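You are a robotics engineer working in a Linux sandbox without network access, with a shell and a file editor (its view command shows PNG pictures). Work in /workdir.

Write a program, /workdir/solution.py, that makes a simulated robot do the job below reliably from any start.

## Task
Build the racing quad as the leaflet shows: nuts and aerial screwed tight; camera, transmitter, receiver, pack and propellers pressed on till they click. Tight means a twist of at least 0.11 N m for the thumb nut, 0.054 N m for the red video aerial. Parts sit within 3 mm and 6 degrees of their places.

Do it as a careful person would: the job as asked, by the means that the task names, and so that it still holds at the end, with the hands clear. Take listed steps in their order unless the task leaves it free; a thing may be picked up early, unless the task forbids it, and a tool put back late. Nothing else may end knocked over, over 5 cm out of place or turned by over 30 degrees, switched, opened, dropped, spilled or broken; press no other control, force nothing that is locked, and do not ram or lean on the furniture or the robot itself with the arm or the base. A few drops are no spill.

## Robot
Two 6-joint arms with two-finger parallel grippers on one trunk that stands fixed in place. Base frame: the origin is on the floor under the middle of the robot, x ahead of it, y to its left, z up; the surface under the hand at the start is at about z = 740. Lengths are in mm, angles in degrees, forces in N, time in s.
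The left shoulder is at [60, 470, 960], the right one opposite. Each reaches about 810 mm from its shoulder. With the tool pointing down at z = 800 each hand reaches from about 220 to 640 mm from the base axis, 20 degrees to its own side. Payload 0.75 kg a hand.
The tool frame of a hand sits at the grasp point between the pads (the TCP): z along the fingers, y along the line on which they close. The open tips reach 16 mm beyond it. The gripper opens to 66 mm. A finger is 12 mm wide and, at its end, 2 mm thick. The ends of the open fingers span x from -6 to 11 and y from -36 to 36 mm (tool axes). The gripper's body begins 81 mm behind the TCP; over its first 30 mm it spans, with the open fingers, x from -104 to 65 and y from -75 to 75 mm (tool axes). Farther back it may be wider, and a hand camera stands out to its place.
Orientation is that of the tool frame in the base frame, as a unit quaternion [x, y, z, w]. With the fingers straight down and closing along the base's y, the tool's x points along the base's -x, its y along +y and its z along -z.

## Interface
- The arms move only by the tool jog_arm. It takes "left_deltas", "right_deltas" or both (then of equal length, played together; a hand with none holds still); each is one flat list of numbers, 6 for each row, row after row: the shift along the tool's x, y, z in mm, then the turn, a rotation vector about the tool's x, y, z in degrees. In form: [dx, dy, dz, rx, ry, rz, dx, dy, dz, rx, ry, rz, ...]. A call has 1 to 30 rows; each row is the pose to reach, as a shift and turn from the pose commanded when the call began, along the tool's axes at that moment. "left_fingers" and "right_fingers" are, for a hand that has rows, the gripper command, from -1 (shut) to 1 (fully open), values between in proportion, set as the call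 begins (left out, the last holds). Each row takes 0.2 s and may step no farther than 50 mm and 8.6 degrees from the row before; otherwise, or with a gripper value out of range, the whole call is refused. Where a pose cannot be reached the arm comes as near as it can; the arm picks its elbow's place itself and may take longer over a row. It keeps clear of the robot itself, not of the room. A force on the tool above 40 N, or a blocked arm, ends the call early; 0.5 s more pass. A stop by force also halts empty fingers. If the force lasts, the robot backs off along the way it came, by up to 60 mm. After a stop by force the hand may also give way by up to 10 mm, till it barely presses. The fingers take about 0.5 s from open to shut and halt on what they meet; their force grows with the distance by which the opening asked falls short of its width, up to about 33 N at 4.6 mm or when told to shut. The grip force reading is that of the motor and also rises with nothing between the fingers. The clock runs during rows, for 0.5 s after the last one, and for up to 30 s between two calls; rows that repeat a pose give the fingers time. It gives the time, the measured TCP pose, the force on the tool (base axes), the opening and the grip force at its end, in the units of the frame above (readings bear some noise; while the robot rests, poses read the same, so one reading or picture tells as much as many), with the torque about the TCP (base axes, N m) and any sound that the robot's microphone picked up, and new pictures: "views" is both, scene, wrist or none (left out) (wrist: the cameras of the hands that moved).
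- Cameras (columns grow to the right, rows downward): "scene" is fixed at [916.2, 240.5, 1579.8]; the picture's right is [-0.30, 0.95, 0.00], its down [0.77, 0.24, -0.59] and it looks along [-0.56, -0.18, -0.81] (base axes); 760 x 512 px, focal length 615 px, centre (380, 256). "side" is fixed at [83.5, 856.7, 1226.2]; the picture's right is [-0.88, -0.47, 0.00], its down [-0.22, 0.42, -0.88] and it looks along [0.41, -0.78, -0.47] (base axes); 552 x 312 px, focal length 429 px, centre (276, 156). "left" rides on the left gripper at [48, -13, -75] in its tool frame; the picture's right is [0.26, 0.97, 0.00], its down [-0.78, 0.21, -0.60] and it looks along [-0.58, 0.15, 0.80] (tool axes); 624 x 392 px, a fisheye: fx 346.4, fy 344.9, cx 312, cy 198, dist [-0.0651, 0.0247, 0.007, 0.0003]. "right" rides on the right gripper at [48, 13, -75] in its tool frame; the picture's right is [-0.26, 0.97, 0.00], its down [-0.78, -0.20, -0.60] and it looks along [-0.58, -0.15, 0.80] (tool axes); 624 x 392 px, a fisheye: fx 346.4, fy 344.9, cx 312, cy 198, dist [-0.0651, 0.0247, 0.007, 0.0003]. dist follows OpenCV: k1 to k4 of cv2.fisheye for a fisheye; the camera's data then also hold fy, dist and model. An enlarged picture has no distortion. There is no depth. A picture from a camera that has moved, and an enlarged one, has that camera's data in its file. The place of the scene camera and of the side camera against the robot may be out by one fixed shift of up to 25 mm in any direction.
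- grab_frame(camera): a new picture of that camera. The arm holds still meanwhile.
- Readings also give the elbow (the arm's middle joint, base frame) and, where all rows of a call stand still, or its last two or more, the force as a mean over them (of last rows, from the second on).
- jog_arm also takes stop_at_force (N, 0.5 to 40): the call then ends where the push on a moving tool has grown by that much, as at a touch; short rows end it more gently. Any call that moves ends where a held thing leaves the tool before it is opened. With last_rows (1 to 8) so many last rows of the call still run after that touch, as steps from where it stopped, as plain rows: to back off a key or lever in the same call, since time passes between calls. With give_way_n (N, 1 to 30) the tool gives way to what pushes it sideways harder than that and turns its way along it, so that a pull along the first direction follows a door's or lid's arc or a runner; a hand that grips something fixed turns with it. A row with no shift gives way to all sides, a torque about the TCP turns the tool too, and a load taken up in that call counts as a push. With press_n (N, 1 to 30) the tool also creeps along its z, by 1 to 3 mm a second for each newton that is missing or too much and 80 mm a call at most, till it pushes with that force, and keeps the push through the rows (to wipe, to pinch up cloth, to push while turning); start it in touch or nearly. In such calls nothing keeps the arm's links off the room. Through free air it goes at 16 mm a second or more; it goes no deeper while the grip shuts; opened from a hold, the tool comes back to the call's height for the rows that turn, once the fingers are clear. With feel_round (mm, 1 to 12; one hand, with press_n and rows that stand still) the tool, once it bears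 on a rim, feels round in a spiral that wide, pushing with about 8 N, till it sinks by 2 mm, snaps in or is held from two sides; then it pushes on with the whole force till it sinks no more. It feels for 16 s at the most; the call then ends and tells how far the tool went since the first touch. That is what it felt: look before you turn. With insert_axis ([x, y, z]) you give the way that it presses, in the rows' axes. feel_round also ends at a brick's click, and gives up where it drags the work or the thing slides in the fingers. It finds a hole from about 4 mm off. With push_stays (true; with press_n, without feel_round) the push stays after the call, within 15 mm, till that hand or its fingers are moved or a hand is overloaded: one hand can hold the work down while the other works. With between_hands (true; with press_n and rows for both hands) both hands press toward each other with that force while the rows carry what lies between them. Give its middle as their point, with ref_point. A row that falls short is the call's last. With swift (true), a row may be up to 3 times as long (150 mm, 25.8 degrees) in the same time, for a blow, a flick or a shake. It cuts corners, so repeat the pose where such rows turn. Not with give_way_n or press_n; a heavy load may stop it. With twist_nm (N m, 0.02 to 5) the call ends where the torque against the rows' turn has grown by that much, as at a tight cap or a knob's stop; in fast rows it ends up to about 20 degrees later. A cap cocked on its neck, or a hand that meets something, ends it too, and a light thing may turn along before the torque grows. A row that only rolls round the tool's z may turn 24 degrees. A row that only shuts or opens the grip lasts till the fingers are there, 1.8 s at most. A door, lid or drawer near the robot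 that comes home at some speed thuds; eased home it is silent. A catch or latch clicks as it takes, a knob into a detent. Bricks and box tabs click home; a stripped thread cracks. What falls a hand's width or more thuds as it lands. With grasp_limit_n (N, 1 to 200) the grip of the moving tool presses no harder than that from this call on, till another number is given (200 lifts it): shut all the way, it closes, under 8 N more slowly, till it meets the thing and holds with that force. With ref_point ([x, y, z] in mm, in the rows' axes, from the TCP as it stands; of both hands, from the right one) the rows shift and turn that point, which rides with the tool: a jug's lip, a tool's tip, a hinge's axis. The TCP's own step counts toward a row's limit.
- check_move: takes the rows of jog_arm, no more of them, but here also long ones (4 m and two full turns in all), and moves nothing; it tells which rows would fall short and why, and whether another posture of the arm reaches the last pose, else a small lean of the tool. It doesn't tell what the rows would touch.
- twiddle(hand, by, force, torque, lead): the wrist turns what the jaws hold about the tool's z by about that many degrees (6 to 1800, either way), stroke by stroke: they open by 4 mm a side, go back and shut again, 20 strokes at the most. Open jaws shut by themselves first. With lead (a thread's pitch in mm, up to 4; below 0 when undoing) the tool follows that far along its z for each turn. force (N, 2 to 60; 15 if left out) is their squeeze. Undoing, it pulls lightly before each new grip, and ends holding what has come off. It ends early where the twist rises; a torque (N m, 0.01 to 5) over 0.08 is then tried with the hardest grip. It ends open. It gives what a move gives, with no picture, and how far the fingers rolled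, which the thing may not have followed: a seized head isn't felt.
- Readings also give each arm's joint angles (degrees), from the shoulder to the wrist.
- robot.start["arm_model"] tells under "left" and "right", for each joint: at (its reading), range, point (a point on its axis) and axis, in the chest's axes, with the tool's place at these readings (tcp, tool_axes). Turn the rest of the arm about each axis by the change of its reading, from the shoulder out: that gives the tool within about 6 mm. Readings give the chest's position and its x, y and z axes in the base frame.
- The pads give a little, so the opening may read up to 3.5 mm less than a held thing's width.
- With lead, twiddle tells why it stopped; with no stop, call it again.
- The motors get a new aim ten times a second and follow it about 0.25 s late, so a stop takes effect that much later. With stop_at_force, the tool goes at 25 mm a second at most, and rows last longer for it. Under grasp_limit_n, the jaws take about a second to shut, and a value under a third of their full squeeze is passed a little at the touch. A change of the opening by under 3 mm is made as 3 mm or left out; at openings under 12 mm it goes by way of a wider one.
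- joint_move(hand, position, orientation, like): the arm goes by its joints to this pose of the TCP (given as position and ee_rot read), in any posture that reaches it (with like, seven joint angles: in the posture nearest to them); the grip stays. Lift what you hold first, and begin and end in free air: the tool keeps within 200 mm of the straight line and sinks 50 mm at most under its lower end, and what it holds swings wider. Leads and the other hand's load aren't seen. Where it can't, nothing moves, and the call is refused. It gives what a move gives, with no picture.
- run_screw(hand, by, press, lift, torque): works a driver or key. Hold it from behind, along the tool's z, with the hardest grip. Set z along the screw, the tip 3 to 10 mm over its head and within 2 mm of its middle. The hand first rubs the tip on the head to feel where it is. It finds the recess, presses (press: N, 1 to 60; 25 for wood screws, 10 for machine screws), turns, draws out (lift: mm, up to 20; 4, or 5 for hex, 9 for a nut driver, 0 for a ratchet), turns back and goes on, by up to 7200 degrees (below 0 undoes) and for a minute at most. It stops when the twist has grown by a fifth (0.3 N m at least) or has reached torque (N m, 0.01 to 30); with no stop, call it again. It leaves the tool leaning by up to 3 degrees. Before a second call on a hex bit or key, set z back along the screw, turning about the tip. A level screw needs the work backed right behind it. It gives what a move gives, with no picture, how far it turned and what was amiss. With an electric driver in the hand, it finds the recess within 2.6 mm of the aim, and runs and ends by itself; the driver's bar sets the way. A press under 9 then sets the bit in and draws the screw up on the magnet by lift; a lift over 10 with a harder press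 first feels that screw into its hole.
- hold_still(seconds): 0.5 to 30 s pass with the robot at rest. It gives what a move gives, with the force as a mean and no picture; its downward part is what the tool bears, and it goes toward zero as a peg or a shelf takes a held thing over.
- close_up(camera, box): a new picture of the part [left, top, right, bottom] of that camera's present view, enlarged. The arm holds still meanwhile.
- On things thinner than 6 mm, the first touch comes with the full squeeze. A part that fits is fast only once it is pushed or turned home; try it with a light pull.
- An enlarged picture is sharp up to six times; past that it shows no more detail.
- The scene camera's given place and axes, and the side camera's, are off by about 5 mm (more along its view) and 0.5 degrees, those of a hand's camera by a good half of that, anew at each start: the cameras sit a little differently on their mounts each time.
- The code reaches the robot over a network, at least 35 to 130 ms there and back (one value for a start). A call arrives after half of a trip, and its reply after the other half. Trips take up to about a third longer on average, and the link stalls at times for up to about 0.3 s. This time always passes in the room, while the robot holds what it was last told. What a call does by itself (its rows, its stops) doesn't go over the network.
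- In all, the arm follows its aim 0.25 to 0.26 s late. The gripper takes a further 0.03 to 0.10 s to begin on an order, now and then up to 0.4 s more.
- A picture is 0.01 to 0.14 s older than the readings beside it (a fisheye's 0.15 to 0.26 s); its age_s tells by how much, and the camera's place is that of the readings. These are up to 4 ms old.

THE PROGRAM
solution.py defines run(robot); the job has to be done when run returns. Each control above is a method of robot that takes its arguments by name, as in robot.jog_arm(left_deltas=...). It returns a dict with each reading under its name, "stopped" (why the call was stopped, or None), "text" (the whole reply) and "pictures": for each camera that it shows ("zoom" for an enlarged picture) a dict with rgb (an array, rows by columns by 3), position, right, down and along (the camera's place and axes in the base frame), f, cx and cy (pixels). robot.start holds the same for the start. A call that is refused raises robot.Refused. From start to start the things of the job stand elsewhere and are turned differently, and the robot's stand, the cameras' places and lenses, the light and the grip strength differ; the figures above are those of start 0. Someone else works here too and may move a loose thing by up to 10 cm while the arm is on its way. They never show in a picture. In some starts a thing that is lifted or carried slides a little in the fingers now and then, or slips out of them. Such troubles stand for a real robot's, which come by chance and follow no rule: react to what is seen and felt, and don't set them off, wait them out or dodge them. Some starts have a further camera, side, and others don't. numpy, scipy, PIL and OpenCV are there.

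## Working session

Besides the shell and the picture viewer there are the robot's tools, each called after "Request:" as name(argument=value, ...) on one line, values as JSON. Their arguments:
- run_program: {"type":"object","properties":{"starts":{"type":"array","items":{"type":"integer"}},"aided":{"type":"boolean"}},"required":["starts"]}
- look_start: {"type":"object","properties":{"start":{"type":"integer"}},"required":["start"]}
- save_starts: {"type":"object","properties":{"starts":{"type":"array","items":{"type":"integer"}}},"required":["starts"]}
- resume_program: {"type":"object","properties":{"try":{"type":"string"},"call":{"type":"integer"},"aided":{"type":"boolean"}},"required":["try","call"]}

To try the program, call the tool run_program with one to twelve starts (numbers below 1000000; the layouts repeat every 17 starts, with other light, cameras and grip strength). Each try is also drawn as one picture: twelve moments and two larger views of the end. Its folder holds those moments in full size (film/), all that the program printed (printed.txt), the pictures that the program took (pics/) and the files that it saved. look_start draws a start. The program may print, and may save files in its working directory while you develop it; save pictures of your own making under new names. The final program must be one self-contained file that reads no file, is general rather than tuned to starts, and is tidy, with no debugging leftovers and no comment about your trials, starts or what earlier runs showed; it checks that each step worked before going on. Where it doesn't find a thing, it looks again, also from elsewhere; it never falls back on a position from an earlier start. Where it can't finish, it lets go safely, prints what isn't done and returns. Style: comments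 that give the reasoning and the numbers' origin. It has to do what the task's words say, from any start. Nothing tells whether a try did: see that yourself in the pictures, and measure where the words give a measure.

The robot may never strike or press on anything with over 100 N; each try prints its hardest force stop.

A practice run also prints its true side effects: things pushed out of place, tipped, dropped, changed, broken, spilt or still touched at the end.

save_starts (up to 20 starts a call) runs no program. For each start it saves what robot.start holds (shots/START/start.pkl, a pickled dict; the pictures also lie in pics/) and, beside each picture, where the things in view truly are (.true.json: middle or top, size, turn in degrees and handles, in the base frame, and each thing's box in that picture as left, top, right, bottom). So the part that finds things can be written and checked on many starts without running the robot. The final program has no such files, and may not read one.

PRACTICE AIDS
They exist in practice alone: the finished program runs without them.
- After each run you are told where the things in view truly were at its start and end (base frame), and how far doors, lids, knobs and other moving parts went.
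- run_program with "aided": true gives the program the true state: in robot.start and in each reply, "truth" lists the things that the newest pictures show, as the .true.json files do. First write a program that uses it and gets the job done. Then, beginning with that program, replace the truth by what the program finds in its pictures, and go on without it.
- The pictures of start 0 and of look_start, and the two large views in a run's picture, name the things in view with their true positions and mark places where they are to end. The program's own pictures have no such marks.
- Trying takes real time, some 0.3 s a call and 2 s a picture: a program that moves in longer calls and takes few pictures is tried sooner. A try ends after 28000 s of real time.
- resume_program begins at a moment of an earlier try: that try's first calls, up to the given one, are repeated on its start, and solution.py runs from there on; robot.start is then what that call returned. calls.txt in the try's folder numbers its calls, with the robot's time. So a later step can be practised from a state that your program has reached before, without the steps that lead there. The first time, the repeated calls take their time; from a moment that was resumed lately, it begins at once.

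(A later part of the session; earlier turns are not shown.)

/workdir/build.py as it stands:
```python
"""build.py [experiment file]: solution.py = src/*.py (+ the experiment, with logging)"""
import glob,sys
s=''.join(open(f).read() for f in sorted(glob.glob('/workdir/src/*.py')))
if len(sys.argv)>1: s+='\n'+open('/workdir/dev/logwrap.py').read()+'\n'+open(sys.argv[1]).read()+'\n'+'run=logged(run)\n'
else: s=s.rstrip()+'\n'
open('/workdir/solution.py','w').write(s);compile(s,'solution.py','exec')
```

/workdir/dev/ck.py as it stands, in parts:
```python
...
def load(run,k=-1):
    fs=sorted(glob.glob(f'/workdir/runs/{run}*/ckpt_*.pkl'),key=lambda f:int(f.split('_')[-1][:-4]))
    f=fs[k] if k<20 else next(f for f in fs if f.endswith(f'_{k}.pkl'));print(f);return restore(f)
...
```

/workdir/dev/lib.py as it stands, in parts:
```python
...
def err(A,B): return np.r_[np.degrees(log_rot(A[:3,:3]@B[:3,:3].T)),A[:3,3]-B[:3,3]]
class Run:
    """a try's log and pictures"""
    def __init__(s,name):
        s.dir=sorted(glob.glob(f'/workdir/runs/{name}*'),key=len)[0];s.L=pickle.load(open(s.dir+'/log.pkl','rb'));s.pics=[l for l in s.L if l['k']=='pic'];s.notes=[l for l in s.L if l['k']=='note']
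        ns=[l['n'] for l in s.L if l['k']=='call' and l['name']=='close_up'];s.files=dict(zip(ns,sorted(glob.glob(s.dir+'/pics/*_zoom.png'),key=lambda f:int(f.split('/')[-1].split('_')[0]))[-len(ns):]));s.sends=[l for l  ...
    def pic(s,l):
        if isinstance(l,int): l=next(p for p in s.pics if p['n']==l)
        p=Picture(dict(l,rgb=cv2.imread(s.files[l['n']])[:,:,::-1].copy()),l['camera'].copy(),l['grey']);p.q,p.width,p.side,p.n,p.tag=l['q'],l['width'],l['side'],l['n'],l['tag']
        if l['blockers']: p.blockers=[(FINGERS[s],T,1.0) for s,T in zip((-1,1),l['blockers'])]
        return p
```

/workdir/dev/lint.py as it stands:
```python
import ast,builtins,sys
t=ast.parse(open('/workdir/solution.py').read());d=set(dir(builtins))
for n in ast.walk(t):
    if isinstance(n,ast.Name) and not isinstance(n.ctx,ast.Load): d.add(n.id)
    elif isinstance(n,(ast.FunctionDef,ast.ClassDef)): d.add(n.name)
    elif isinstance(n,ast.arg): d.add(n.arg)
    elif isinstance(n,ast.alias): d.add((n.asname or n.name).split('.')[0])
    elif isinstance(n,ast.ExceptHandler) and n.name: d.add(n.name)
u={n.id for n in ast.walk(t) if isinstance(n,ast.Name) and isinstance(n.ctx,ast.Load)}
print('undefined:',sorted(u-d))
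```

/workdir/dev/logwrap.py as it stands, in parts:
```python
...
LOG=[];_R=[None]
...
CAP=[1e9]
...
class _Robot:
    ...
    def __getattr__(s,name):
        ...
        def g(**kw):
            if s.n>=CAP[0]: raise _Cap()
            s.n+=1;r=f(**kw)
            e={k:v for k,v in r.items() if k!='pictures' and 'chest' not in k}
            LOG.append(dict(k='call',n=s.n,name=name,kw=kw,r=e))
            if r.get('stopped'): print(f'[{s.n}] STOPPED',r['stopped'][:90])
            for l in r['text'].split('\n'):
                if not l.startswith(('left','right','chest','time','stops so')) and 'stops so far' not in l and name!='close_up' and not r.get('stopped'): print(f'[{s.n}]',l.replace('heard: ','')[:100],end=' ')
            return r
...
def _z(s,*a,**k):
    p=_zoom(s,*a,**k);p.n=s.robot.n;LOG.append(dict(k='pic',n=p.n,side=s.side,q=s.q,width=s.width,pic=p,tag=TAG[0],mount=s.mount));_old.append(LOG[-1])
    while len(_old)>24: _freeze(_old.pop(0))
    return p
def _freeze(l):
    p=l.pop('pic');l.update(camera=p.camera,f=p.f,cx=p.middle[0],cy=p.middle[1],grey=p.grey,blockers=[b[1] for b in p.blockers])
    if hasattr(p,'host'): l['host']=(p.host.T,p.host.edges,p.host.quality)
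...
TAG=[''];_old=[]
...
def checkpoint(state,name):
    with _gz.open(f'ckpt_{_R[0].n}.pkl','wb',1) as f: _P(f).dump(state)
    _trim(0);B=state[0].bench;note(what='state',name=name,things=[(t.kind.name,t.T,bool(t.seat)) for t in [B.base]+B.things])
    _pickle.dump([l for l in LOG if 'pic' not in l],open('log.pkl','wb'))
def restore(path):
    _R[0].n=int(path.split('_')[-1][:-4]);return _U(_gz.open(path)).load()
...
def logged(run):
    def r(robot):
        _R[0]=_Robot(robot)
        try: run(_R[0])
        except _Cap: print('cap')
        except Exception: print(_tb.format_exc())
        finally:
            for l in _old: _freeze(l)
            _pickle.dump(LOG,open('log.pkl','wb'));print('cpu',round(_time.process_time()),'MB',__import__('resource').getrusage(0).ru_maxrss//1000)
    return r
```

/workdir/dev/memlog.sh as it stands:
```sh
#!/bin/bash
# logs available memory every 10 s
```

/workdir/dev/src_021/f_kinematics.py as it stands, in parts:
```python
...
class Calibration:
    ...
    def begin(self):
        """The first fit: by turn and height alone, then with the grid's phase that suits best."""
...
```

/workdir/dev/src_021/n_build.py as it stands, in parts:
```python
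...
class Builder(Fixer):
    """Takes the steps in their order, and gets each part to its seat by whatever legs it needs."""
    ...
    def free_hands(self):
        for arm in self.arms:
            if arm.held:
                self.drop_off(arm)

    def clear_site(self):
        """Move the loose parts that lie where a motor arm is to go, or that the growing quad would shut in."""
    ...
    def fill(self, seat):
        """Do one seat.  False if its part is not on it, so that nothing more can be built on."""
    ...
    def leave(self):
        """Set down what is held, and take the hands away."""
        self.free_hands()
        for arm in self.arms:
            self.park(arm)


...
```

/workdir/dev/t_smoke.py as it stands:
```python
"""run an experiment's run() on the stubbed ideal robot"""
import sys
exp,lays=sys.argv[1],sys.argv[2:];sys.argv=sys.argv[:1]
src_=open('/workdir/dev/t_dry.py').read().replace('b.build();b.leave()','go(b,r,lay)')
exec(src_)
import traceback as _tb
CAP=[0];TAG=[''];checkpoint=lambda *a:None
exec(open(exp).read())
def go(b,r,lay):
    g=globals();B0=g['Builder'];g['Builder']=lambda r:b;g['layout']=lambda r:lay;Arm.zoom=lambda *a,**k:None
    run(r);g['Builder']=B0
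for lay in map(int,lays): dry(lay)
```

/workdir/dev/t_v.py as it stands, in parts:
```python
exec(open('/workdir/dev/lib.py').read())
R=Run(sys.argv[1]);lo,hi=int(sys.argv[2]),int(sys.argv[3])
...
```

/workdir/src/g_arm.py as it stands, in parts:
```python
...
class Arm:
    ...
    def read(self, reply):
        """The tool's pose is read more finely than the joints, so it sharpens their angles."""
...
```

```bash
cd /workdir && python3 - <<'E'
s=open('dev/logwrap.py').read()
s=s.replace("""    _pickle.dump([l for l in LOG if 'pic' not in l],open('log.pkl','wb'))
def restore""","""    _flush()
def _flush():
    k=next((i for i,l in enumerate(LOG) if 'pic' in l),len(LOG))
    with open('log.pkl','ab') as f: _pickle.dump(LOG[:k],f)
    del LOG[:k]
def restore""")
s=s.replace("while len(_old)>24: _freeze(_old.pop(0))","while len(_old)>6: _freeze(_old.pop(0))\n    if len(LOG)>400: _flush()")
s=s.replace("_pickle.dump(LOG,open('log.pkl','wb'));print('cpu'","_flush();print('cpu'")
s=s.replace("print(f'[{s.n}]',l.replace('heard: ','')[:100],end=' ')","print(f'{s.n}:'+l.replace('heard: ','')[:60],end=' ')")
open('dev/logwrap.py','w').write(s)
s=open('dev/lib.py').read()
s=s.replace("s.L=pickle.load(open(s.dir+'/log.pkl','rb'));","s.L=load_log(s.dir+'/log.pkl');")
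s=s.replace("class Run:","""def load_log(p):
    L=[]
    with open(p,'rb') as f:
        while True:
            try: L+=pickle.load(f)
            except EOFError: return L
class Run:""")
open('dev/lib.py','w').write(s)
E
cat > exp/e28.py <<'E'
CAP[0]=2350
def run(robot):
    b=Builder(robot);TAG[0]='begin'
    if not b.begin(): return print('no begin')
    seats=b.to_do=b.seats();checkpoint((b,seats),'begin');TAG[0]='clear'
    b.clear_site();checkpoint((b,seats),'clear');print('clear',robot.n,end='|');bad=0
    for i,s in enumerate(seats):
        if s.host is None: continue
        TAG[0]=s.name
        try: ok=b.fill(s)
        except Exception:
            print(_tb.format_exc());ok=False;b.free_hands()
        print(f'#{i}'+('' if ok else ' FAILED')+('' if s.done else ' UNDONE'),robot.n,end='|');checkpoint((b,seats),s.name)
        bad+=not ok
        if bad>2: break
    b.leave()
E
python3 build.py exp/e28.py && python3 dev/lint.py && cat dev/t_dry.py && timeout 500 python3 dev/t_smoke.py exp/e28.py 4 2>&1 | tail -5; grep -n "_freeze\|def _z" -A1 dev/logwrap.py | head -20
```

```text
undefined: []
"""whole build on an ideal robot with stubbed vision"""
exec(open('/workdir/dev/t_fix.py').read().split("if __name__=='__main__':\n  for lay")[0])
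import types,traceback
Arm.SAG=Arm.LOADED=Arm.FRICTION=np.zeros(6)
def dry(lay):
    b,r=builder(lay);NOTES.clear();st=dict(snap=0)
    class H: quality=.9;edges=.9
    def snap(arm,target=None,radius=70,host=None,free=True):
        r.n+=1;h=H();h.T=host.T if host else EYE;return types.SimpleNamespace(host=h,camera=arm.tool@arm.mount)
    b.snap=snap;b.weigh=lambda *a:True
    b.inspect=lambda th,arm=None:(b.look(th.centre,60,2,165),True)[1]
    b.sight=lambda s:True;b.check=lambda th,s:(b.look(th.centre,60,2,165),s.holds(th.T))[1]
    press=b.press
    def pr(arm,p): press(arm,p);arm.snaps+=1;arm.send([arm.aim])
    b.press=pr;jog=r.jog_arm
    def j(**k):
        for a in b.arms:
            if a.side+'_deltas' in k:
                r.w=a.held_width-1 if k.get(a.side+'_fingers',0)==-1 or (a.side+'_fingers' not in k and a.width<a.held_width) else 0
        o=jog(**k)
        s=next((s for s in b.to_do if s.left is not None and not s.done),None)
        for a in b.arms: o[a.side+'_torque']=-chain(a.q)[0][:3,2]*(.3 if s and s.left<-30 else 0)
        return o
    r.jog_arm=j;b.begin=lambda:True;t=time.time()
    miss=[t_ for t_ in b.bench.things if t_.T is None]
    def search(th): th.T=th.kind.settled(th.last if th.last[2,3]>0 else free_spots(b.bench,Thing(th.kind,EYE),b.arms,True)[0],MAT);return True
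    b.search=search
    b.build();b.leave()
    legs=[n for n in NOTES if n['what']=='leg']
    print(lay,'undone',[s.name for s in b.to_do if not s.done],'calls',r.n,'t',round(r.t),'legs',len(legs),'aside',[n['kind'][:5] for n in legs if not n['seat']],'cpu',round(time.time()-t),'hard',[(n['kind'][:5],int(n['cost'])) for n in legs if n['cost']>11],[n.get('trace',n.get('kind')) for n in NOTES if n['what'] in('error','noplan')][:3],flush=True)
for lay in map(int,sys.argv[1:]): dry(lay)
clear 34|#0 75|#1 101|#2 144|#3 171|#4 196|#5 221|#6 266|#7 328|#8 352|#9 456|#10 559|#11 693|#12 828|#13 857|#14 886|#15 1001|#16 1029|#17 1056|#18 1085|#19 1130|4 undone [] calls 1131 t 2573 legs 28 aside ['top p', 'recei'] cpu 67 hard [('trans', 15), ('camer', 13)] []
24:def _z(s,*a,**k):
25-    p=_zoom(s,*a,**k);p.n=s.robot.n;LOG.append(dict(k='pic',n=p.n,side=s.side,q=s.q,width=s.width,pic=p,tag=TAG[0],mount=s.mount));_old.append(LOG[-1])
26:    while len(_old)>6: _freeze(_old.pop(0))
27-    if len(LOG)>400: _flush()
--
29:def _freeze(l):
30-    p=l.pop('pic');l.update(camera=p.camera,f=p.f,cx=p.middle[0],cy=p.middle[1],grey=p.grey,blockers=[b[1] for b in p.blockers])
--
73:            for l in _old: _freeze(l)
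74-            _flush();print('cpu',round(_time.process_time()),'MB',__import__('resource').getrusage(0).ru_maxrss//1000)
```

```bash
cd /workdir && sed -i 's/while len(_old)>6:/while len(_old)>20:/' dev/logwrap.py && python3 build.py exp/e28.py && python3 dev/lint.py && rm -rf dev/src_028 && cp -r src dev/src_028; cat dev/memlog.sh; (setsid nohup bash dev/memlog.sh >/dev/null 2>&1 &)
```

```text
undefined: []
#!/bin/bash
# logs available memory every 10 s
```

Request:
run_program(starts=[34,35,37,38,40,41,42,43,45,48,49], aided=true)

```text
start 34: the program ran to its end; ended at 3833 s after 1563 calls; force stops 0; side effects: none; picture: runs/028_start34/film.png
truly, at the start (base frame, mm): motor arm middle [392.0, 291.0, 765.0], turned 3.0 degrees; motor arm middle [404.0, 396.0, 768.0], turned -90.0 degrees; motor arm middle [446.0, 396.0, 768.0], turned -90.0 degrees; motor arm middle [488.0, 396.0, 768.0], turned -90.0 degrees; speed controller middle [317.0, 107.0, 750.0], turned 90.0 degrees; flight controller middle [519.0, 207.0, 753.0], turned -171.0 degrees; top plate middle [570.0, 404.0, 763.0], turned 0.0 degrees; nose camera middle [308.0, 428.0, 752.0], turned 158.0 degrees; video transmitter middle [370.0, 16.0, 760.0], turned 100.0 degrees; thumb nut middle [605.0, -14.0, 754.0], turned -64.0 degrees; thumb nut middle [316.0, -156.0, 745.0], turned 172.0 degrees; thumb nut middle [524.0, -279.0, 754.0], turned -149.0 degrees; thumb nut middle [594.0, 180.0, 754.0], turned 27.0 degrees; satellite receiver middle [616.0, 58.0, 755.0], turned -68.0 degrees; yellow race pack middle [523.0, -15.0, 762.0], turned -173.0 degrees; red video aerial middle [560.0, -170.0, 786.0], turned -90.0 degrees
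truly, at the end (base frame, mm): motor arm middle [430.0, 150.0, 768.0], turned 135.0 degrees; motor arm middle [429.0, 48.0, 768.0], turned -134.0 degrees; motor arm middle [531.0, 48.0, 768.0], turned -44.0 degrees; motor arm middle [531.0, 150.0, 768.0], turned 46.0 degrees; speed controller middle [486.0, 99.0, 767.0], turned -91.0 degrees; flight controller middle [480.0, 99.0, 776.0], turned -91.0 degrees; top plate middle [479.0, 100.0, 793.0], turned -91.0 degrees; nose camera middle [408.0, 101.0, 770.0], turned -91.0 degrees; video transmitter middle [552.0, 98.0, 772.0], turned -92.0 degrees; thumb nut middle [534.0, 119.0, 795.0], turned 124.0 degrees; thumb nut middle [533.0, 77.0, 795.0], turned 138.0 degrees; thumb nut middle [426.0, 121.0, 795.0], turned -47.0 degrees; thumb nut middle [425.0, 79.0, 795.0], turned -18.0 degrees; satellite receiver middle [430.0, 101.0, 797.0], turned 89.0 degrees; yellow race pack middle [488.0, 99.0, 803.0], turned -91.0 degrees; red video aerial middle [556.0, 97.0, 813.0], turned -18.0 degrees
clear 166|#0 206|#1 231|#2 264|#3 295|#4 344|#5 385|439:snap #6 442|465:snap #7 468|#8 497|#9 603|#10 744|#11 942|#12 1115|1142:snap #13 1145|[1161] STOPPED stopped in row 7 (right hand): the held thing left the tool; the commanded pose is now the
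1227:snap #14 1230|1283:pop 1284:snap 1288:pop 1289:snap 1295:pop 1296:snap 1300:pop 1390:snap #15 1392|1428:snap #16 1431|1477:snap #17 1480|1510:snap #18 1513|1559:snap #19 1562|cpu 217 MB 423

start 35: the program ran to its end; ended at 4543 s after 1917 calls; force stops 0; side effects: none; picture: runs/028_start35/film.png
truly, at the start (base frame, mm): motor arm middle [412.0, 196.0, 768.0], turned -90.0 degrees; motor arm middle [454.0, 196.0, 768.0], turned -90.0 degrees; motor arm middle [496.0, 196.0, 768.0], turned -90.0 degrees; motor arm middle [538.0, 196.0, 768.0], turned -90.0 degrees; speed controller middle [428.0, 80.0, 753.0], turned -90.0 degrees; flight controller middle [589.0, 10.0, 753.0], turned -18.0 degrees; top plate middle [408.0, 56.0, 763.0], turned 97.0 degrees; nose camera middle [512.0, 16.0, 758.0], turned -121.0 degrees; video transmitter middle [395.0, -202.0, 760.0], turned 148.0 degrees; thumb nut middle [381.0, -62.0, 754.0], turned 13.0 degrees; thumb nut middle [582.0, -218.0, 754.0], turned -130.0 degrees; thumb nut middle [620.0, -419.0, 754.0], turned -51.0 degrees; thumb nut middle [552.0, -232.0, 754.0], turned -172.0 degrees; satellite receiver middle [616.0, 68.0, 755.0], turned 59.0 degrees; yellow race pack middle [509.0, -299.0, 762.0], turned 6.0 degrees; red video aerial middle [610.0, -370.0, 786.0], turned -90.0 degrees
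truly, at the end (base frame, mm): motor arm middle [479.0, -49.0, 768.0], turned 135.0 degrees; motor arm middle [478.0, -150.0, 768.0], turned -136.0 degrees; motor arm middle [579.0, -152.0, 768.0], turned -46.0 degrees; motor arm middle [581.0, -50.0, 768.0], turned 43.0 degrees; speed controller middle [535.0, -100.0, 767.0], turned -90.0 degrees; flight controller middle [529.0, -100.0, 776.0], turned -90.0 degrees; top plate middle [528.0, -100.0, 793.0], turned -90.0 degrees; nose camera middle [458.0, -100.0, 770.0], turned -90.0 degrees; video transmitter middle [601.0, -100.0, 772.0], turned -91.0 degrees; thumb nut middle [475.0, -121.0, 795.0], turned -174.0 degrees; thumb nut middle [583.0, -79.0, 795.0], turned 72.0 degrees; thumb nut middle [583.0, -121.0, 795.0], turned -133.0 degrees; thumb nut middle [475.0, -79.0, 795.0], turned 57.0 degrees; satellite receiver middle [479.0, -100.0, 797.0], turned 0.0 degrees; yellow race pack middle [537.0, -100.0, 804.0], turned -90.0 degrees; red video aerial middle [605.0, -100.0, 813.0], turned 9.0 degrees
clear 134|#0 184|#1 211|#2 257|#3 313|#4 398|#5 429|505:snap #6 508|596:snap #7 599|#8 672|#9 792|#10 907|#11 1070|#12 1414|1463:snap #13 1466|1497:snap #14 1500|1533:pop 1535:snap 1544:pop 1677:snap #15 1679|1709:snap #16 1712|1745:snap #17 1748|1777:snap #18 1780|[1843] STOPPED stopped in row 7 (right hand): the held thing left the tool; the commanded pose is now the
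1913:snap #19 1916|cpu 317 MB 430

start 37: the program ran to its end; ended at 4093 s after 1632 calls; force stops 0; side effects: none; picture: runs/028_start37/film.png
truly, at the start (base frame, mm): motor arm middle [290.0, 305.0, 750.0], turned -90.0 degrees; motor arm middle [404.0, 246.0, 768.0], turned -90.0 degrees; motor arm middle [446.0, 246.0, 768.0], turned -90.0 degrees; motor arm middle [488.0, 246.0, 768.0], turned -90.0 degrees; speed controller middle [505.0, 64.0, 753.0], turned -53.0 degrees; flight controller middle [612.0, 50.0, 753.0], turned 115.0 degrees; top plate middle [570.0, 254.0, 763.0], turned 0.0 degrees; nose camera middle [329.0, -108.0, 758.0], turned -171.0 degrees; video transmitter middle [434.0, 140.0, 760.0], turned -96.0 degrees; thumb nut middle [493.0, -231.0, 754.0], turned -16.0 degrees; thumb nut middle [371.0, -120.0, 754.0], turned -134.0 degrees; thumb nut middle [331.0, -3.0, 754.0], turned 49.0 degrees; thumb nut middle [497.0, -188.0, 754.0], turned 100.0 degrees; satellite receiver middle [508.0, 160.0, 755.0], turned -166.0 degrees; yellow race pack middle [613.0, -132.0, 762.0], turned 175.0 degrees; red video aerial middle [560.0, -320.0, 786.0], turned -90.0 degrees
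truly, at the end (base frame, mm): motor arm middle [531.0, 1.0, 768.0], turned 44.0 degrees; motor arm middle [530.0, -101.0, 768.0], turned -46.0 degrees; motor arm middle [429.0, 2.0, 768.0], turned 135.0 degrees; motor arm middle [429.0, -100.0, 768.0], turned -135.0 degrees; speed controller middle [486.0, -50.0, 767.0], turned -90.0 degrees; flight controller middle [480.0, -50.0, 776.0], turned -90.0 degrees; top plate middle [480.0, -50.0, 793.0], turned -90.0 degrees; nose camera middle [409.0, -50.0, 770.0], turned -90.0 degrees; video transmitter middle [552.0, -50.0, 772.0], turned -91.0 degrees; thumb nut middle [366.0, -164.0, 754.0], turned -21.0 degrees; thumb nut middle [426.0, -29.0, 795.0], turned 164.0 degrees; thumb nut middle [534.0, -71.0, 795.0], turned 124.0 degrees; thumb nut middle [426.0, -71.0, 795.0], turned -149.0 degrees; satellite receiver middle [431.0, -50.0, 797.0], turned -180.0 degrees; yellow race pack middle [489.0, -50.0, 803.0], turned -90.0 degrees; red video aerial middle [556.0, -50.0, 813.0], turned 169.0 degrees
clear 106|#0 167|#1 200|#2 254|#3 317|#4 377|#5 440|486:snap #6 489|533:snap #7 536|#8 582|#9 696|#10 805|#11 983|#12 FAILED UNDONE 1214|1251:snap #13 1254|1312:snap #14 1315|1345:pop 1483:snap #15 1485|1515:snap #16 1518|1548:snap #17 1551|1581:snap #18 1584|1628:snap #19 1631|cpu 254 MB 423

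start 38: the program ran to its end; ended at 3804 s after 1511 calls; force stops 0; side effects: none; picture: runs/028_start38/film.png
truly, at the start (base frame, mm): motor arm middle [312.0, 296.0, 768.0], turned -90.0 degrees; motor arm middle [354.0, 296.0, 768.0], turned -90.0 degrees; motor arm middle [396.0, 296.0, 768.0], turned -90.0 degrees; motor arm middle [438.0, 296.0, 768.0], turned -90.0 degrees; speed controller middle [513.0, 164.0, 753.0], turned 78.0 degrees; flight controller middle [550.0, 376.0, 753.0], turned 16.0 degrees; top plate middle [312.0, 147.0, 755.0], turned 36.0 degrees; nose camera middle [267.0, -116.0, 753.0], turned -180.0 degrees; video transmitter middle [419.0, 384.0, 760.0], turned 50.0 degrees; thumb nut middle [310.0, -96.0, 754.0], turned -81.0 degrees; thumb nut middle [550.0, -295.0, 754.0], turned 92.0 degrees; thumb nut middle [268.0, 6.0, 745.0], turned 2.0 degrees; thumb nut middle [524.0, -176.0, 754.0], turned 52.0 degrees; satellite receiver middle [514.0, -81.0, 755.0], turned 28.0 degrees; yellow race pack middle [444.0, -178.0, 762.0], turned 149.0 degrees; red video aerial middle [510.0, -270.0, 786.0], turned -90.0 degrees
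truly, at the end (base frame, mm): motor arm middle [482.0, 51.0, 768.0], turned 44.0 degrees; motor arm middle [481.0, -51.0, 768.0], turned -47.0 degrees; motor arm middle [380.0, 51.0, 768.0], turned 136.0 degrees; motor arm middle [380.0, -50.0, 768.0], turned -135.0 degrees; speed controller middle [437.0, 1.0, 767.0], turned -89.0 degrees; flight controller middle [431.0, 1.0, 776.0], turned -89.0 degrees; top plate middle [431.0, 1.0, 793.0], turned -89.0 degrees; nose camera middle [360.0, 1.0, 770.0], turned -90.0 degrees; video transmitter middle [503.0, 1.0, 772.0], turned -90.0 degrees; thumb nut middle [377.0, -20.0, 795.0], turned 157.0 degrees; thumb nut middle [485.0, -20.0, 795.0], turned 65.0 degrees; thumb nut middle [377.0, 22.0, 795.0], turned -120.0 degrees; thumb nut middle [485.0, 22.0, 795.0], turned 127.0 degrees; satellite receiver middle [382.0, 0.0, 797.0], turned 91.0 degrees; yellow race pack middle [440.0, 1.0, 803.0], turned -90.0 degrees; red video aerial middle [507.0, 1.0, 813.0], turned 152.0 degrees
clear 82|#0 126|#1 155|#2 207|#3 237|#4 279|#5 312|396:snap #6 399|480:snap #7 483|#8 516|#9 622|#10 747|#11 928|#12 1117|1151:snap #13 1154|1187:snap #14 1190|1225:pop 1226:snap 1230:pop 1231:snap 1237:pop 1238:snap 1243:pop 1346:snap #15 1348|1373:snap #16 1376|1423:snap #17 1426|1452:snap #18 1455|1507:snap #19 1510|cpu 210 MB 414

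start 40: the program ran to its end; ended at 3439 s after 1407 calls; force stops 0; side effects: none; picture: runs/028_start40/film.png
truly, at the start (base frame, mm): motor arm middle [312.0, 196.0, 768.0], turned -90.0 degrees; motor arm middle [354.0, 196.0, 768.0], turned -90.0 degrees; motor arm middle [396.0, 196.0, 768.0], turned -90.0 degrees; motor arm middle [438.0, 196.0, 768.0], turned -90.0 degrees; speed controller middle [290.0, -106.0, 753.0], turned -150.0 degrees; flight controller middle [339.0, 16.0, 753.0], turned -107.0 degrees; top plate middle [520.0, 204.0, 763.0], turned 0.0 degrees; nose camera middle [269.0, 31.0, 753.0], turned 180.0 degrees; video transmitter middle [489.0, 35.0, 760.0], turned -66.0 degrees; thumb nut middle [546.0, -184.0, 754.0], turned 53.0 degrees; thumb nut middle [460.0, -215.0, 754.0], turned 166.0 degrees; thumb nut middle [267.0, -337.0, 745.0], turned 18.0 degrees; thumb nut middle [484.0, -484.0, 754.0], turned 23.0 degrees; satellite receiver middle [557.0, 81.0, 755.0], turned 177.0 degrees; yellow race pack middle [409.0, -268.0, 762.0], turned 90.0 degrees; red video aerial middle [510.0, -370.0, 786.0], turned -90.0 degrees
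truly, at the end (base frame, mm): motor arm middle [481.0, -49.0, 768.0], turned 45.0 degrees; motor arm middle [481.0, -150.0, 768.0], turned -45.0 degrees; motor arm middle [379.0, -151.0, 768.0], turned -136.0 degrees; motor arm middle [379.0, -49.0, 768.0], turned 135.0 degrees; speed controller middle [436.0, -99.0, 767.0], turned -90.0 degrees; flight controller middle [430.0, -99.0, 776.0], turned -90.0 degrees; top plate middle [429.0, -100.0, 793.0], turned -90.0 degrees; nose camera middle [359.0, -100.0, 770.0], turned -89.0 degrees; video transmitter middle [502.0, -99.0, 772.0], turned -90.0 degrees; thumb nut middle [484.0, -120.0, 795.0], turned -25.0 degrees; thumb nut middle [376.0, -79.0, 795.0], turned 108.0 degrees; thumb nut middle [484.0, -78.0, 795.0], turned -164.0 degrees; thumb nut middle [376.0, -121.0, 795.0], turned -50.0 degrees; satellite receiver middle [380.0, -100.0, 797.0], turned 90.0 degrees; yellow race pack middle [438.0, -100.0, 803.0], turned -90.0 degrees; red video aerial middle [506.0, -99.0, 813.0], turned 172.0 degrees
clear 135|#0 180|#1 209|#2 254|#3 297|#4 326|#5 377|458:snap #6 461|540:snap #7 543|#8 597|#9 704|#10 818|#11 941|#12 1056|1099:snap #13 1102|1153:snap #14 1156|1183:pop 1278:snap #15 1280|1311:snap #16 1314|1338:snap #17 1341|1372:snap #18 1375|1402:snap #19 1405|cpu 246 MB 413

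start 41: the program ran to its end; ended at 3954 s after 1632 calls; force stops 0; side effects: none; picture: runs/028_start41/film.png
truly, at the start (base frame, mm): motor arm middle [305.0, 239.0, 759.0], turned -148.0 degrees; motor arm middle [303.0, 107.0, 765.0], turned 118.0 degrees; motor arm middle [396.0, 246.0, 768.0], turned -90.0 degrees; motor arm middle [438.0, 246.0, 768.0], turned -90.0 degrees; speed controller middle [280.0, -113.0, 753.0], turned 84.0 degrees; flight controller middle [396.0, 80.0, 753.0], turned -111.0 degrees; top plate middle [520.0, 255.0, 763.0], turned 0.0 degrees; nose camera middle [461.0, 67.0, 758.0], turned 167.0 degrees; video transmitter middle [480.0, -229.0, 760.0], turned -170.0 degrees; thumb nut middle [437.0, -223.0, 754.0], turned -159.0 degrees; thumb nut middle [485.0, -453.0, 746.0], turned 2.0 degrees; thumb nut middle [480.0, -188.0, 754.0], turned -116.0 degrees; thumb nut middle [538.0, -215.0, 754.0], turned -94.0 degrees; satellite receiver middle [559.0, 104.0, 755.0], turned -58.0 degrees; yellow race pack middle [266.0, -299.0, 758.0], turned 177.0 degrees; red video aerial middle [510.0, -320.0, 786.0], turned -90.0 degrees
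truly, at the end (base frame, mm): motor arm middle [482.0, 1.0, 768.0], turned 45.0 degrees; motor arm middle [379.0, -99.0, 768.0], turned -136.0 degrees; motor arm middle [481.0, -100.0, 768.0], turned -46.0 degrees; motor arm middle [380.0, 2.0, 768.0], turned 134.0 degrees; speed controller middle [436.0, -49.0, 767.0], turned -90.0 degrees; flight controller middle [430.0, -49.0, 776.0], turned -90.0 degrees; top plate middle [430.0, -49.0, 793.0], turned -90.0 degrees; nose camera middle [359.0, -49.0, 770.0], turned -90.0 degrees; video transmitter middle [502.0, -50.0, 772.0], turned -92.0 degrees; thumb nut middle [484.0, -71.0, 795.0], turned -9.0 degrees; thumb nut middle [485.0, -29.0, 795.0], turned 107.0 degrees; thumb nut middle [376.0, -70.0, 795.0], turned -7.0 degrees; thumb nut middle [377.0, -28.0, 795.0], turned -148.0 degrees; satellite receiver middle [381.0, -49.0, 797.0], turned -90.0 degrees; yellow race pack middle [440.0, -49.0, 803.0], turned -90.0 degrees; red video aerial middle [506.0, -50.0, 813.0], turned -175.0 degrees
clear 115|#0 168|#1 205|#2 257|#3 310|#4 344|#5 400|460:snap #6 463|526:snap #7 529|[538] STOPPED stopped in row 7 (left hand): the held thing left the tool; the commanded pose is now the 
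#8 653|#9 765|[780] STOPPED stopped in row 11 (right hand): the held thing left the tool; the commanded pose is now th
#10 906|#11 1021|#12 1226|1252:snap #13 1255|1283:snap #14 1286|1314:pop 1427:snap #15 1429|1468:snap #16 1471|1521:snap #17 1523|1552:snap #18 1555|1628:snap #19 1631|cpu 284 MB 417

start 42: the program ran to its end; ended at 4134 s after 1706 calls; force stops 0; side effects: none; picture: runs/028_start42/film.png
truly, at the start (base frame, mm): motor arm middle [323.0, 248.0, 761.0], turned -57.0 degrees; motor arm middle [404.0, 346.0, 768.0], turned -90.0 degrees; motor arm middle [446.0, 346.0, 768.0], turned -90.0 degrees; motor arm middle [488.0, 346.0, 768.0], turned -90.0 degrees; speed controller middle [419.0, 241.0, 753.0], turned 118.0 degrees; flight controller middle [336.0, 79.0, 753.0], turned -158.0 degrees; top plate middle [457.0, 208.0, 760.0], turned 123.0 degrees; nose camera middle [304.0, 4.0, 754.0], turned -173.0 degrees; video transmitter middle [354.0, 362.0, 760.0], turned -115.0 degrees; thumb nut middle [319.0, -38.0, 745.0], turned 155.0 degrees; thumb nut middle [539.0, -273.0, 754.0], turned 127.0 degrees; thumb nut middle [347.0, -173.0, 754.0], turned 176.0 degrees; thumb nut middle [413.0, -351.0, 745.0], turned 94.0 degrees; satellite receiver middle [551.0, 198.0, 755.0], turned 88.0 degrees; yellow race pack middle [484.0, -74.0, 762.0], turned 123.0 degrees; red video aerial middle [560.0, -220.0, 786.0], turned -90.0 degrees
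truly, at the end (base frame, mm): motor arm middle [533.0, 100.0, 768.0], turned 44.0 degrees; motor arm middle [430.0, 102.0, 768.0], turned 135.0 degrees; motor arm middle [530.0, -2.0, 768.0], turned -45.0 degrees; motor arm middle [429.0, 0.0, 768.0], turned -135.0 degrees; speed controller middle [486.0, 50.0, 767.0], turned -92.0 degrees; flight controller middle [480.0, 50.0, 776.0], turned -92.0 degrees; top plate middle [480.0, 50.0, 793.0], turned -92.0 degrees; nose camera middle [409.0, 53.0, 770.0], turned -92.0 degrees; video transmitter middle [552.0, 47.0, 772.0], turned -93.0 degrees; thumb nut middle [425.0, 31.0, 795.0], turned 4.0 degrees; thumb nut middle [533.0, 27.0, 795.0], turned -62.0 degrees; thumb nut middle [427.0, 73.0, 795.0], turned 105.0 degrees; thumb nut middle [535.0, 69.0, 795.0], turned -152.0 degrees; satellite receiver middle [431.0, 52.0, 797.0], turned -2.0 degrees; yellow race pack middle [489.0, 50.0, 803.0], turned -92.0 degrees; red video aerial middle [556.0, 47.0, 813.0], turned -160.0 degrees
clear 64|#0 111|#1 141|#2 224|#3 251|#4 280|#5 311|363:snap #6 366|388:snap #7 391|#8 422|#9 531|#10 698|#11 959|#12 1265|1297:snap #13 1300|1363:snap #14 1366|1405:pop 1406:snap 1410:pop 1411:snap 1415:pop 1416:snap 1420:pop 1515:snap #15 1517|1554:snap #16 1557|1597:snap #17 1600|1628:snap #18 1631|1702:snap #19 1704|cpu 235 MB 420

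start 43: the program ran to its end; ended at 2551 s after 1058 calls; force stops 0; side effects: none; picture: runs/028_start43/film.png
truly, at the start (base frame, mm): motor arm middle [362.0, 178.0, 754.0], turned 107.0 degrees; motor arm middle [454.0, 246.0, 768.0], turned -90.0 degrees; motor arm middle [496.0, 246.0, 768.0], turned -90.0 degrees; motor arm middle [538.0, 246.0, 768.0], turned -90.0 degrees; speed controller middle [492.0, 61.0, 753.0], turned -176.0 degrees; flight controller middle [551.0, 141.0, 753.0], turned -91.0 degrees; top plate middle [620.0, 254.0, 763.0], turned 0.0 degrees; nose camera middle [367.0, -108.0, 755.0], turned 147.0 degrees; video transmitter middle [565.0, 334.0, 760.0], turned 67.0 degrees; thumb nut middle [521.0, -199.0, 754.0], turned -142.0 degrees; thumb nut middle [616.0, -351.0, 754.0], turned -91.0 degrees; thumb nut middle [448.0, -162.0, 754.0], turned -54.0 degrees; thumb nut middle [368.0, -406.0, 745.0], turned 88.0 degrees; satellite receiver middle [643.0, 98.0, 755.0], turned -117.0 degrees; yellow race pack middle [367.0, -27.0, 758.0], turned 0.0 degrees; red video aerial middle [610.0, -320.0, 786.0], turned -90.0 degrees
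truly, at the end (base frame, mm): motor arm middle [581.0, 1.0, 768.0], turned 46.0 degrees; motor arm middle [580.0, -101.0, 768.0], turned -45.0 degrees; motor arm middle [480.0, 1.0, 768.0], turned 135.0 degrees; motor arm middle [479.0, -101.0, 768.0], turned -134.0 degrees; speed controller middle [536.0, -50.0, 767.0], turned -90.0 degrees; flight controller middle [530.0, -50.0, 776.0], turned -90.0 degrees; top plate middle [620.0, 255.0, 763.0], turned 0.0 degrees; nose camera middle [458.0, -49.0, 770.0], turned -90.0 degrees; video transmitter middle [602.0, -50.0, 772.0], turned -90.0 degrees; thumb nut middle [405.0, -223.0, 754.0], turned -145.0 degrees; thumb nut middle [616.0, -351.0, 754.0], turned -91.0 degrees; thumb nut middle [441.0, -272.0, 754.0], turned -57.0 degrees; thumb nut middle [368.0, -406.0, 745.0], turned 88.0 degrees; satellite receiver middle [427.0, 112.0, 755.0], turned -180.0 degrees; yellow race pack middle [539.0, -260.0, 762.0], turned -90.0 degrees; red video aerial middle [606.0, -50.0, 813.0], turned -128.0 degrees
clear 106|#0 153|#1 179|#2 238|#3 282|#4 349|#5 404|471:snap #6 474|551:snap #7 554|#8 FAILED UNDONE 619|642:pop 794:snap #15 796|833:snap #16 836|860:snap #17 863|920:snap 921:pop 936:snap #18 938|[973] STOPPED stopped in row 17 (left hand): the held thing left the tool; the commanded pose is now the
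#19 FAILED UNDONE 1057|cpu 238 MB 420

start 45: the program ran to its end; ended at 4166 s after 1670 calls; force stops 0; side effects: none; picture: runs/028_start45/film.png
truly, at the start (base frame, mm): motor arm middle [312.0, 296.0, 768.0], turned -90.0 degrees; motor arm middle [354.0, 296.0, 768.0], turned -90.0 degrees; motor arm middle [396.0, 296.0, 768.0], turned -90.0 degrees; motor arm middle [438.0, 296.0, 768.0], turned -90.0 degrees; speed controller middle [315.0, 120.0, 753.0], turned 5.0 degrees; flight controller middle [515.0, 93.0, 753.0], turned -113.0 degrees; top plate middle [520.0, 305.0, 763.0], turned 0.0 degrees; nose camera middle [270.0, -182.0, 753.0], turned -180.0 degrees; video transmitter middle [323.0, -115.0, 760.0], turned -43.0 degrees; thumb nut middle [413.0, 115.0, 754.0], turned 19.0 degrees; thumb nut middle [337.0, -384.0, 754.0], turned 44.0 degrees; thumb nut middle [302.0, -402.0, 746.0], turned 173.0 degrees; thumb nut middle [475.0, -374.0, 754.0], turned 16.0 degrees; satellite receiver middle [502.0, 403.0, 751.0], turned -174.0 degrees; yellow race pack middle [421.0, -151.0, 762.0], turned 11.0 degrees; red video aerial middle [510.0, -270.0, 786.0], turned -90.0 degrees
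truly, at the end (base frame, mm): motor arm middle [482.0, 50.0, 768.0], turned 43.0 degrees; motor arm middle [482.0, -50.0, 768.0], turned -45.0 degrees; motor arm middle [380.0, 52.0, 768.0], turned 133.0 degrees; motor arm middle [380.0, -50.0, 768.0], turned -136.0 degrees; speed controller middle [437.0, 0.0, 767.0], turned -89.0 degrees; flight controller middle [431.0, 0.0, 776.0], turned -89.0 degrees; top plate middle [430.0, 0.0, 793.0], turned -89.0 degrees; nose camera middle [359.0, 0.0, 770.0], turned -89.0 degrees; video transmitter middle [503.0, 1.0, 772.0], turned -89.0 degrees; thumb nut middle [377.0, 21.0, 795.0], turned -176.0 degrees; thumb nut middle [485.0, -20.0, 795.0], turned -144.0 degrees; thumb nut middle [485.0, 22.0, 795.0], turned -73.0 degrees; thumb nut middle [377.0, -21.0, 795.0], turned -61.0 degrees; satellite receiver middle [381.0, 0.0, 797.0], turned -179.0 degrees; yellow race pack middle [440.0, 1.0, 803.0], turned -89.0 degrees; red video aerial middle [507.0, 1.0, 813.0], turned 68.0 degrees
clear 150|#0 195|#1 222|#2 269|#3 313|#4 354|#5 390|451:snap #6 454|516:snap #7 519|#8 552|#9 667|#10 782|#11 957|#12 1138|1166:snap #13 1169|1204:snap #14 1207|1244:pop 1245:snap 1251:pop 1252:snap 1255:pop 1364:snap #15 1366|1436:snap 1438:pop 1455:snap #16 1457|1529:snap #17 1531|1578:snap #18 1580|1651:snap 1652:pop 1667:snap #19 1669|cpu 281 MB 427

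start 48: the program ran to its end; ended at 4018 s after 1666 calls; force stops 0; side effects: none; picture: runs/028_start48/film.png
truly, at the start (base frame, mm): motor arm middle [312.0, 196.0, 768.0], turned -90.0 degrees; motor arm middle [354.0, 196.0, 768.0], turned -90.0 degrees; motor arm middle [396.0, 196.0, 768.0], turned -90.0 degrees; motor arm middle [438.0, 196.0, 768.0], turned -90.0 degrees; speed controller middle [291.0, 75.0, 753.0], turned 119.0 degrees; flight controller middle [458.0, 13.0, 753.0], turned 22.0 degrees; top plate middle [520.0, 204.0, 763.0], turned 0.0 degrees; nose camera middle [287.0, -110.0, 758.0], turned -148.0 degrees; video transmitter middle [555.0, -2.0, 760.0], turned 30.0 degrees; thumb nut middle [513.0, -181.0, 754.0], turned 106.0 degrees; thumb nut middle [300.0, -155.0, 754.0], turned -86.0 degrees; thumb nut middle [574.0, -394.0, 754.0], turned -23.0 degrees; thumb nut middle [300.0, -59.0, 754.0], turned -26.0 degrees; satellite receiver middle [358.0, 9.0, 755.0], turned 68.0 degrees; yellow race pack middle [567.0, -178.0, 762.0], turned 8.0 degrees; red video aerial middle [510.0, -370.0, 786.0], turned -90.0 degrees
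truly, at the end (base frame, mm): motor arm middle [481.0, -150.0, 768.0], turned -45.0 degrees; motor arm middle [481.0, -48.0, 768.0], turned 45.0 degrees; motor arm middle [380.0, -48.0, 768.0], turned 134.0 degrees; motor arm middle [379.0, -149.0, 768.0], turned -136.0 degrees; speed controller middle [436.0, -99.0, 767.0], turned -90.0 degrees; flight controller middle [430.0, -99.0, 776.0], turned -90.0 degrees; top plate middle [429.0, -99.0, 793.0], turned -90.0 degrees; nose camera middle [359.0, -100.0, 770.0], turned -89.0 degrees; video transmitter middle [502.0, -98.0, 772.0], turned -90.0 degrees; thumb nut middle [377.0, -120.0, 795.0], turned 30.0 degrees; thumb nut middle [485.0, -119.0, 795.0], turned -70.0 degrees; thumb nut middle [376.0, -78.0, 795.0], turned -131.0 degrees; thumb nut middle [484.0, -77.0, 795.0], turned -102.0 degrees; satellite receiver middle [380.0, -99.0, 797.0], turned 1.0 degrees; yellow race pack middle [439.0, -99.0, 803.0], turned -90.0 degrees; red video aerial middle [506.0, -98.0, 813.0], turned -51.0 degrees
clear 132|#0 184|#1 215|#2 266|#3 310|#4 341|#5 389|484:snap #6 487|540:snap #7 543|#8 597|#9 704|#10 818|#11 926|#12 1033|1096:snap #13 1099|1138:snap #14 1141|1182:pop 1183:snap 1195:pop 1197:snap 1202:pop 1204:snap 1217:pop 1262:snap #15 1264|1265:pop 1294:snap 1390:snap #16 1392|1393:pop 1438:snap 1542:snap #17 1544|1545:pop 1568:snap 1569:pop 1585:snap 1634:snap #18 1636|1661:snap #19 1664|cpu 270 MB 419

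start 49: the program ran to its end; ended at 5460 s after 2218 calls; force stops 1, the hardest at 46 N; side effects: quad nut1 on the floor; picture: runs/028_start49/film.png
truly, at the start (base frame, mm): motor arm middle [381.0, -2.0, 762.0], turned 60.0 degrees; motor arm middle [400.0, 329.0, 762.0], turned -107.0 degrees; motor arm middle [496.0, 246.0, 768.0], turned -90.0 degrees; motor arm middle [538.0, 246.0, 768.0], turned -90.0 degrees; speed controller middle [409.0, 115.0, 753.0], turned -162.0 degrees; flight controller middle [652.0, 110.0, 753.0], turned -133.0 degrees; top plate middle [620.0, 255.0, 763.0], turned 0.0 degrees; nose camera middle [595.0, 91.0, 758.0], turned -118.0 degrees; video transmitter middle [508.0, 59.0, 760.0], turned -74.0 degrees; thumb nut middle [469.0, -242.0, 754.0], turned -163.0 degrees; thumb nut middle [369.0, -107.0, 745.0], turned -46.0 degrees; thumb nut middle [371.0, -220.0, 745.0], turned -146.0 degrees; thumb nut middle [575.0, -424.0, 754.0], turned -63.0 degrees; satellite receiver middle [371.0, 236.0, 752.0], turned 29.0 degrees; yellow race pack middle [602.0, -219.0, 762.0], turned 28.0 degrees; red video aerial middle [610.0, -320.0, 786.0], turned -90.0 degrees
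truly, at the end (base frame, mm): motor arm middle [613.0, -64.0, 770.0], turned -27.0 degrees; motor arm middle [519.0, -98.0, 774.0], turned -114.0 degrees; motor arm middle [580.0, 34.0, 771.0], turned 64.0 degrees; motor arm middle [485.0, 2.0, 778.0], turned 152.0 degrees; speed controller middle [548.0, -26.0, 776.0], turned 20.0 degrees; flight controller middle [551.0, -32.0, 785.0], turned 20.0 degrees; top plate middle [553.0, -32.0, 798.0], turned 19.0 degrees; nose camera middle [573.0, -99.0, 772.0], turned 19.0 degrees; video transmitter middle [526.0, 36.0, 779.0], turned 19.0 degrees; thumb nut middle [499.0, -19.0, 754.0], turned -105.0 degrees; thumb nut middle [361.0, 49.0, 6.0], turned 97.0 degrees; thumb nut middle [622.0, -16.0, 754.0], turned -53.0 degrees; thumb nut middle [590.0, -76.0, 796.0], turned 118.0 degrees; satellite receiver middle [482.0, -54.0, 755.0], turned 176.0 degrees; yellow race pack middle [540.0, -227.0, 762.0], turned -92.0 degrees; red video aerial middle [587.0, -325.0, 786.0], turned -92.0 degrees
clear 46|#0 89|#1 119|#2 170|#3 223|#4 279|#5 341|386:snap #6 389|449:snap #7 452|#8 532|#9 640|[659] STOPPED stopped in row 6 (right hand): the arm was blocked (hand on something outside); the comman
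[887] STOPPED stopped in row 23 (right hand): the held thing left the tool; the commanded pose is now th
[978] STOPPED stopped in row 22 (right hand): the held thing left the tool; the commanded pose is now th
1035:thud [1038] STOPPED stopped in row 8 (left hand): the force on the tool passed its limit at 46 N (the readings
[1157] STOPPED stopped in row 15 (right hand): the held thing left the tool; the commanded pose is now th
#10 FAILED UNDONE 1469|[1544] STOPPED stopped in row 6 (right hand): the held thing left the tool; the commanded pose is now the
[1596] STOPPED stopped in row 9 (right hand): the held thing left the tool; the commanded pose is now the
[1672] STOPPED stopped in row 3 (right hand): the held thing left the tool; the commanded pose is now the
#11 UNDONE 1683|#12 FAILED UNDONE 1906|#13 FAILED UNDONE 2217|cpu 582 MB 417
```

```bash
cd /workdir; awk 'NR%100==1' /tmp/mem.log; for s in 34 35 37 38 40 41 42 43 45 48 49; do echo -n "$s: "; ls -l --time-style=+%H:%M runs/028_start$s/ | awk '/ckpt|log.pkl|film.png|printed/{printf "%s=%s ",$7,$6}' | sed 's/ckpt_//g;s/.pkl//g' | tr ' ' '\n' | sort -n | awk 'NR<5||NR%4==0' | tr '\n' ' '; echo; done; ls -l --time-style=full-iso runs/028_start49/pics | awk 'NR%150==2{print $7,$9}'
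```

```text
08:55:17 349 3634 1.35
09:12:02 2720 1264 0.97
09:28:46 2649 1335 0.35
09:45:29 2444 1540 0.65
10:02:13 583 3401 0.05
10:18:56 374 3610 0.02
10:35:39 406 3578 0.04
10:52:23 443 3541 0.07
11:09:07 494 3489 0.03
11:25:51 353 3631 0.21
11:42:35 497 3487 0.06
11:59:19 818 3166 0.25
34: film.png=00:00 log=17:24 printed.txt=17:24 46=12:07 264=12:44 442=13:12 744=14:39 1230=16:32 1513=17:18 
35: film.png=00:00 log=17:51 printed.txt=17:51 95=12:16 257=12:42 508=13:24 907=15:03 1500=16:59 1780=17:41 
37: film.png=00:00 log=17:19 printed.txt=17:19 46=12:06 254=12:40 489=13:23 805=14:53 1315=16:23 1584=17:14 
38: film.png=00:00 log=17:25 printed.txt=17:25 46=12:08 207=12:33 399=13:07 747=14:43 1190=16:37 1455=17:19 
40: film.png=00:00 log=16:43 printed.txt=16:43 96=12:17 254=12:41 461=13:12 818=14:39 1156=16:04 1375=16:39 
41: film.png=00:00 log=17:13 printed.txt=17:13 95=12:14 257=12:38 463=13:11 906=14:50 1286=16:23 1555=17:05 
42: film.png=00:00 log=17:48 printed.txt=17:48 46=12:10 224=12:37 366=13:03 698=14:40 1366=16:59 1631=17:42 
43: film.png=00:00 log=15:11 printed.txt=15:11 46=12:10 238=12:40 474=13:19 836=14:41 
45: film.png=00:00 log=17:45 printed.txt=17:45 95=12:12 269=12:40 454=13:12 782=14:45 1207=16:36 1580=17:37 
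48: film.png=00:00 log=17:36 printed.txt=17:36 96=12:17 266=12:44 487=13:20 818=14:53 1141=16:14 1636=17:33 
49: film.png=00:00 log=18:05 printed.txt=18:05 46=12:07 223=12:33 452=13:14 1683=17:21 
00:00:00.000000000 000_left.json
00:00:00.000000000 1131_zoom.json
00:00:00.000000000 139_zoom.json
00:00:00.000000000 1635_zoom.json
00:00:00.000000000 1870_zoom.json
00:00:00.000000000 2085_zoom.json
00:00:00.000000000 2238_zoom.json
00:00:00.000000000 386_zoom.json
00:00:00.000000000 734_zoom.json
```

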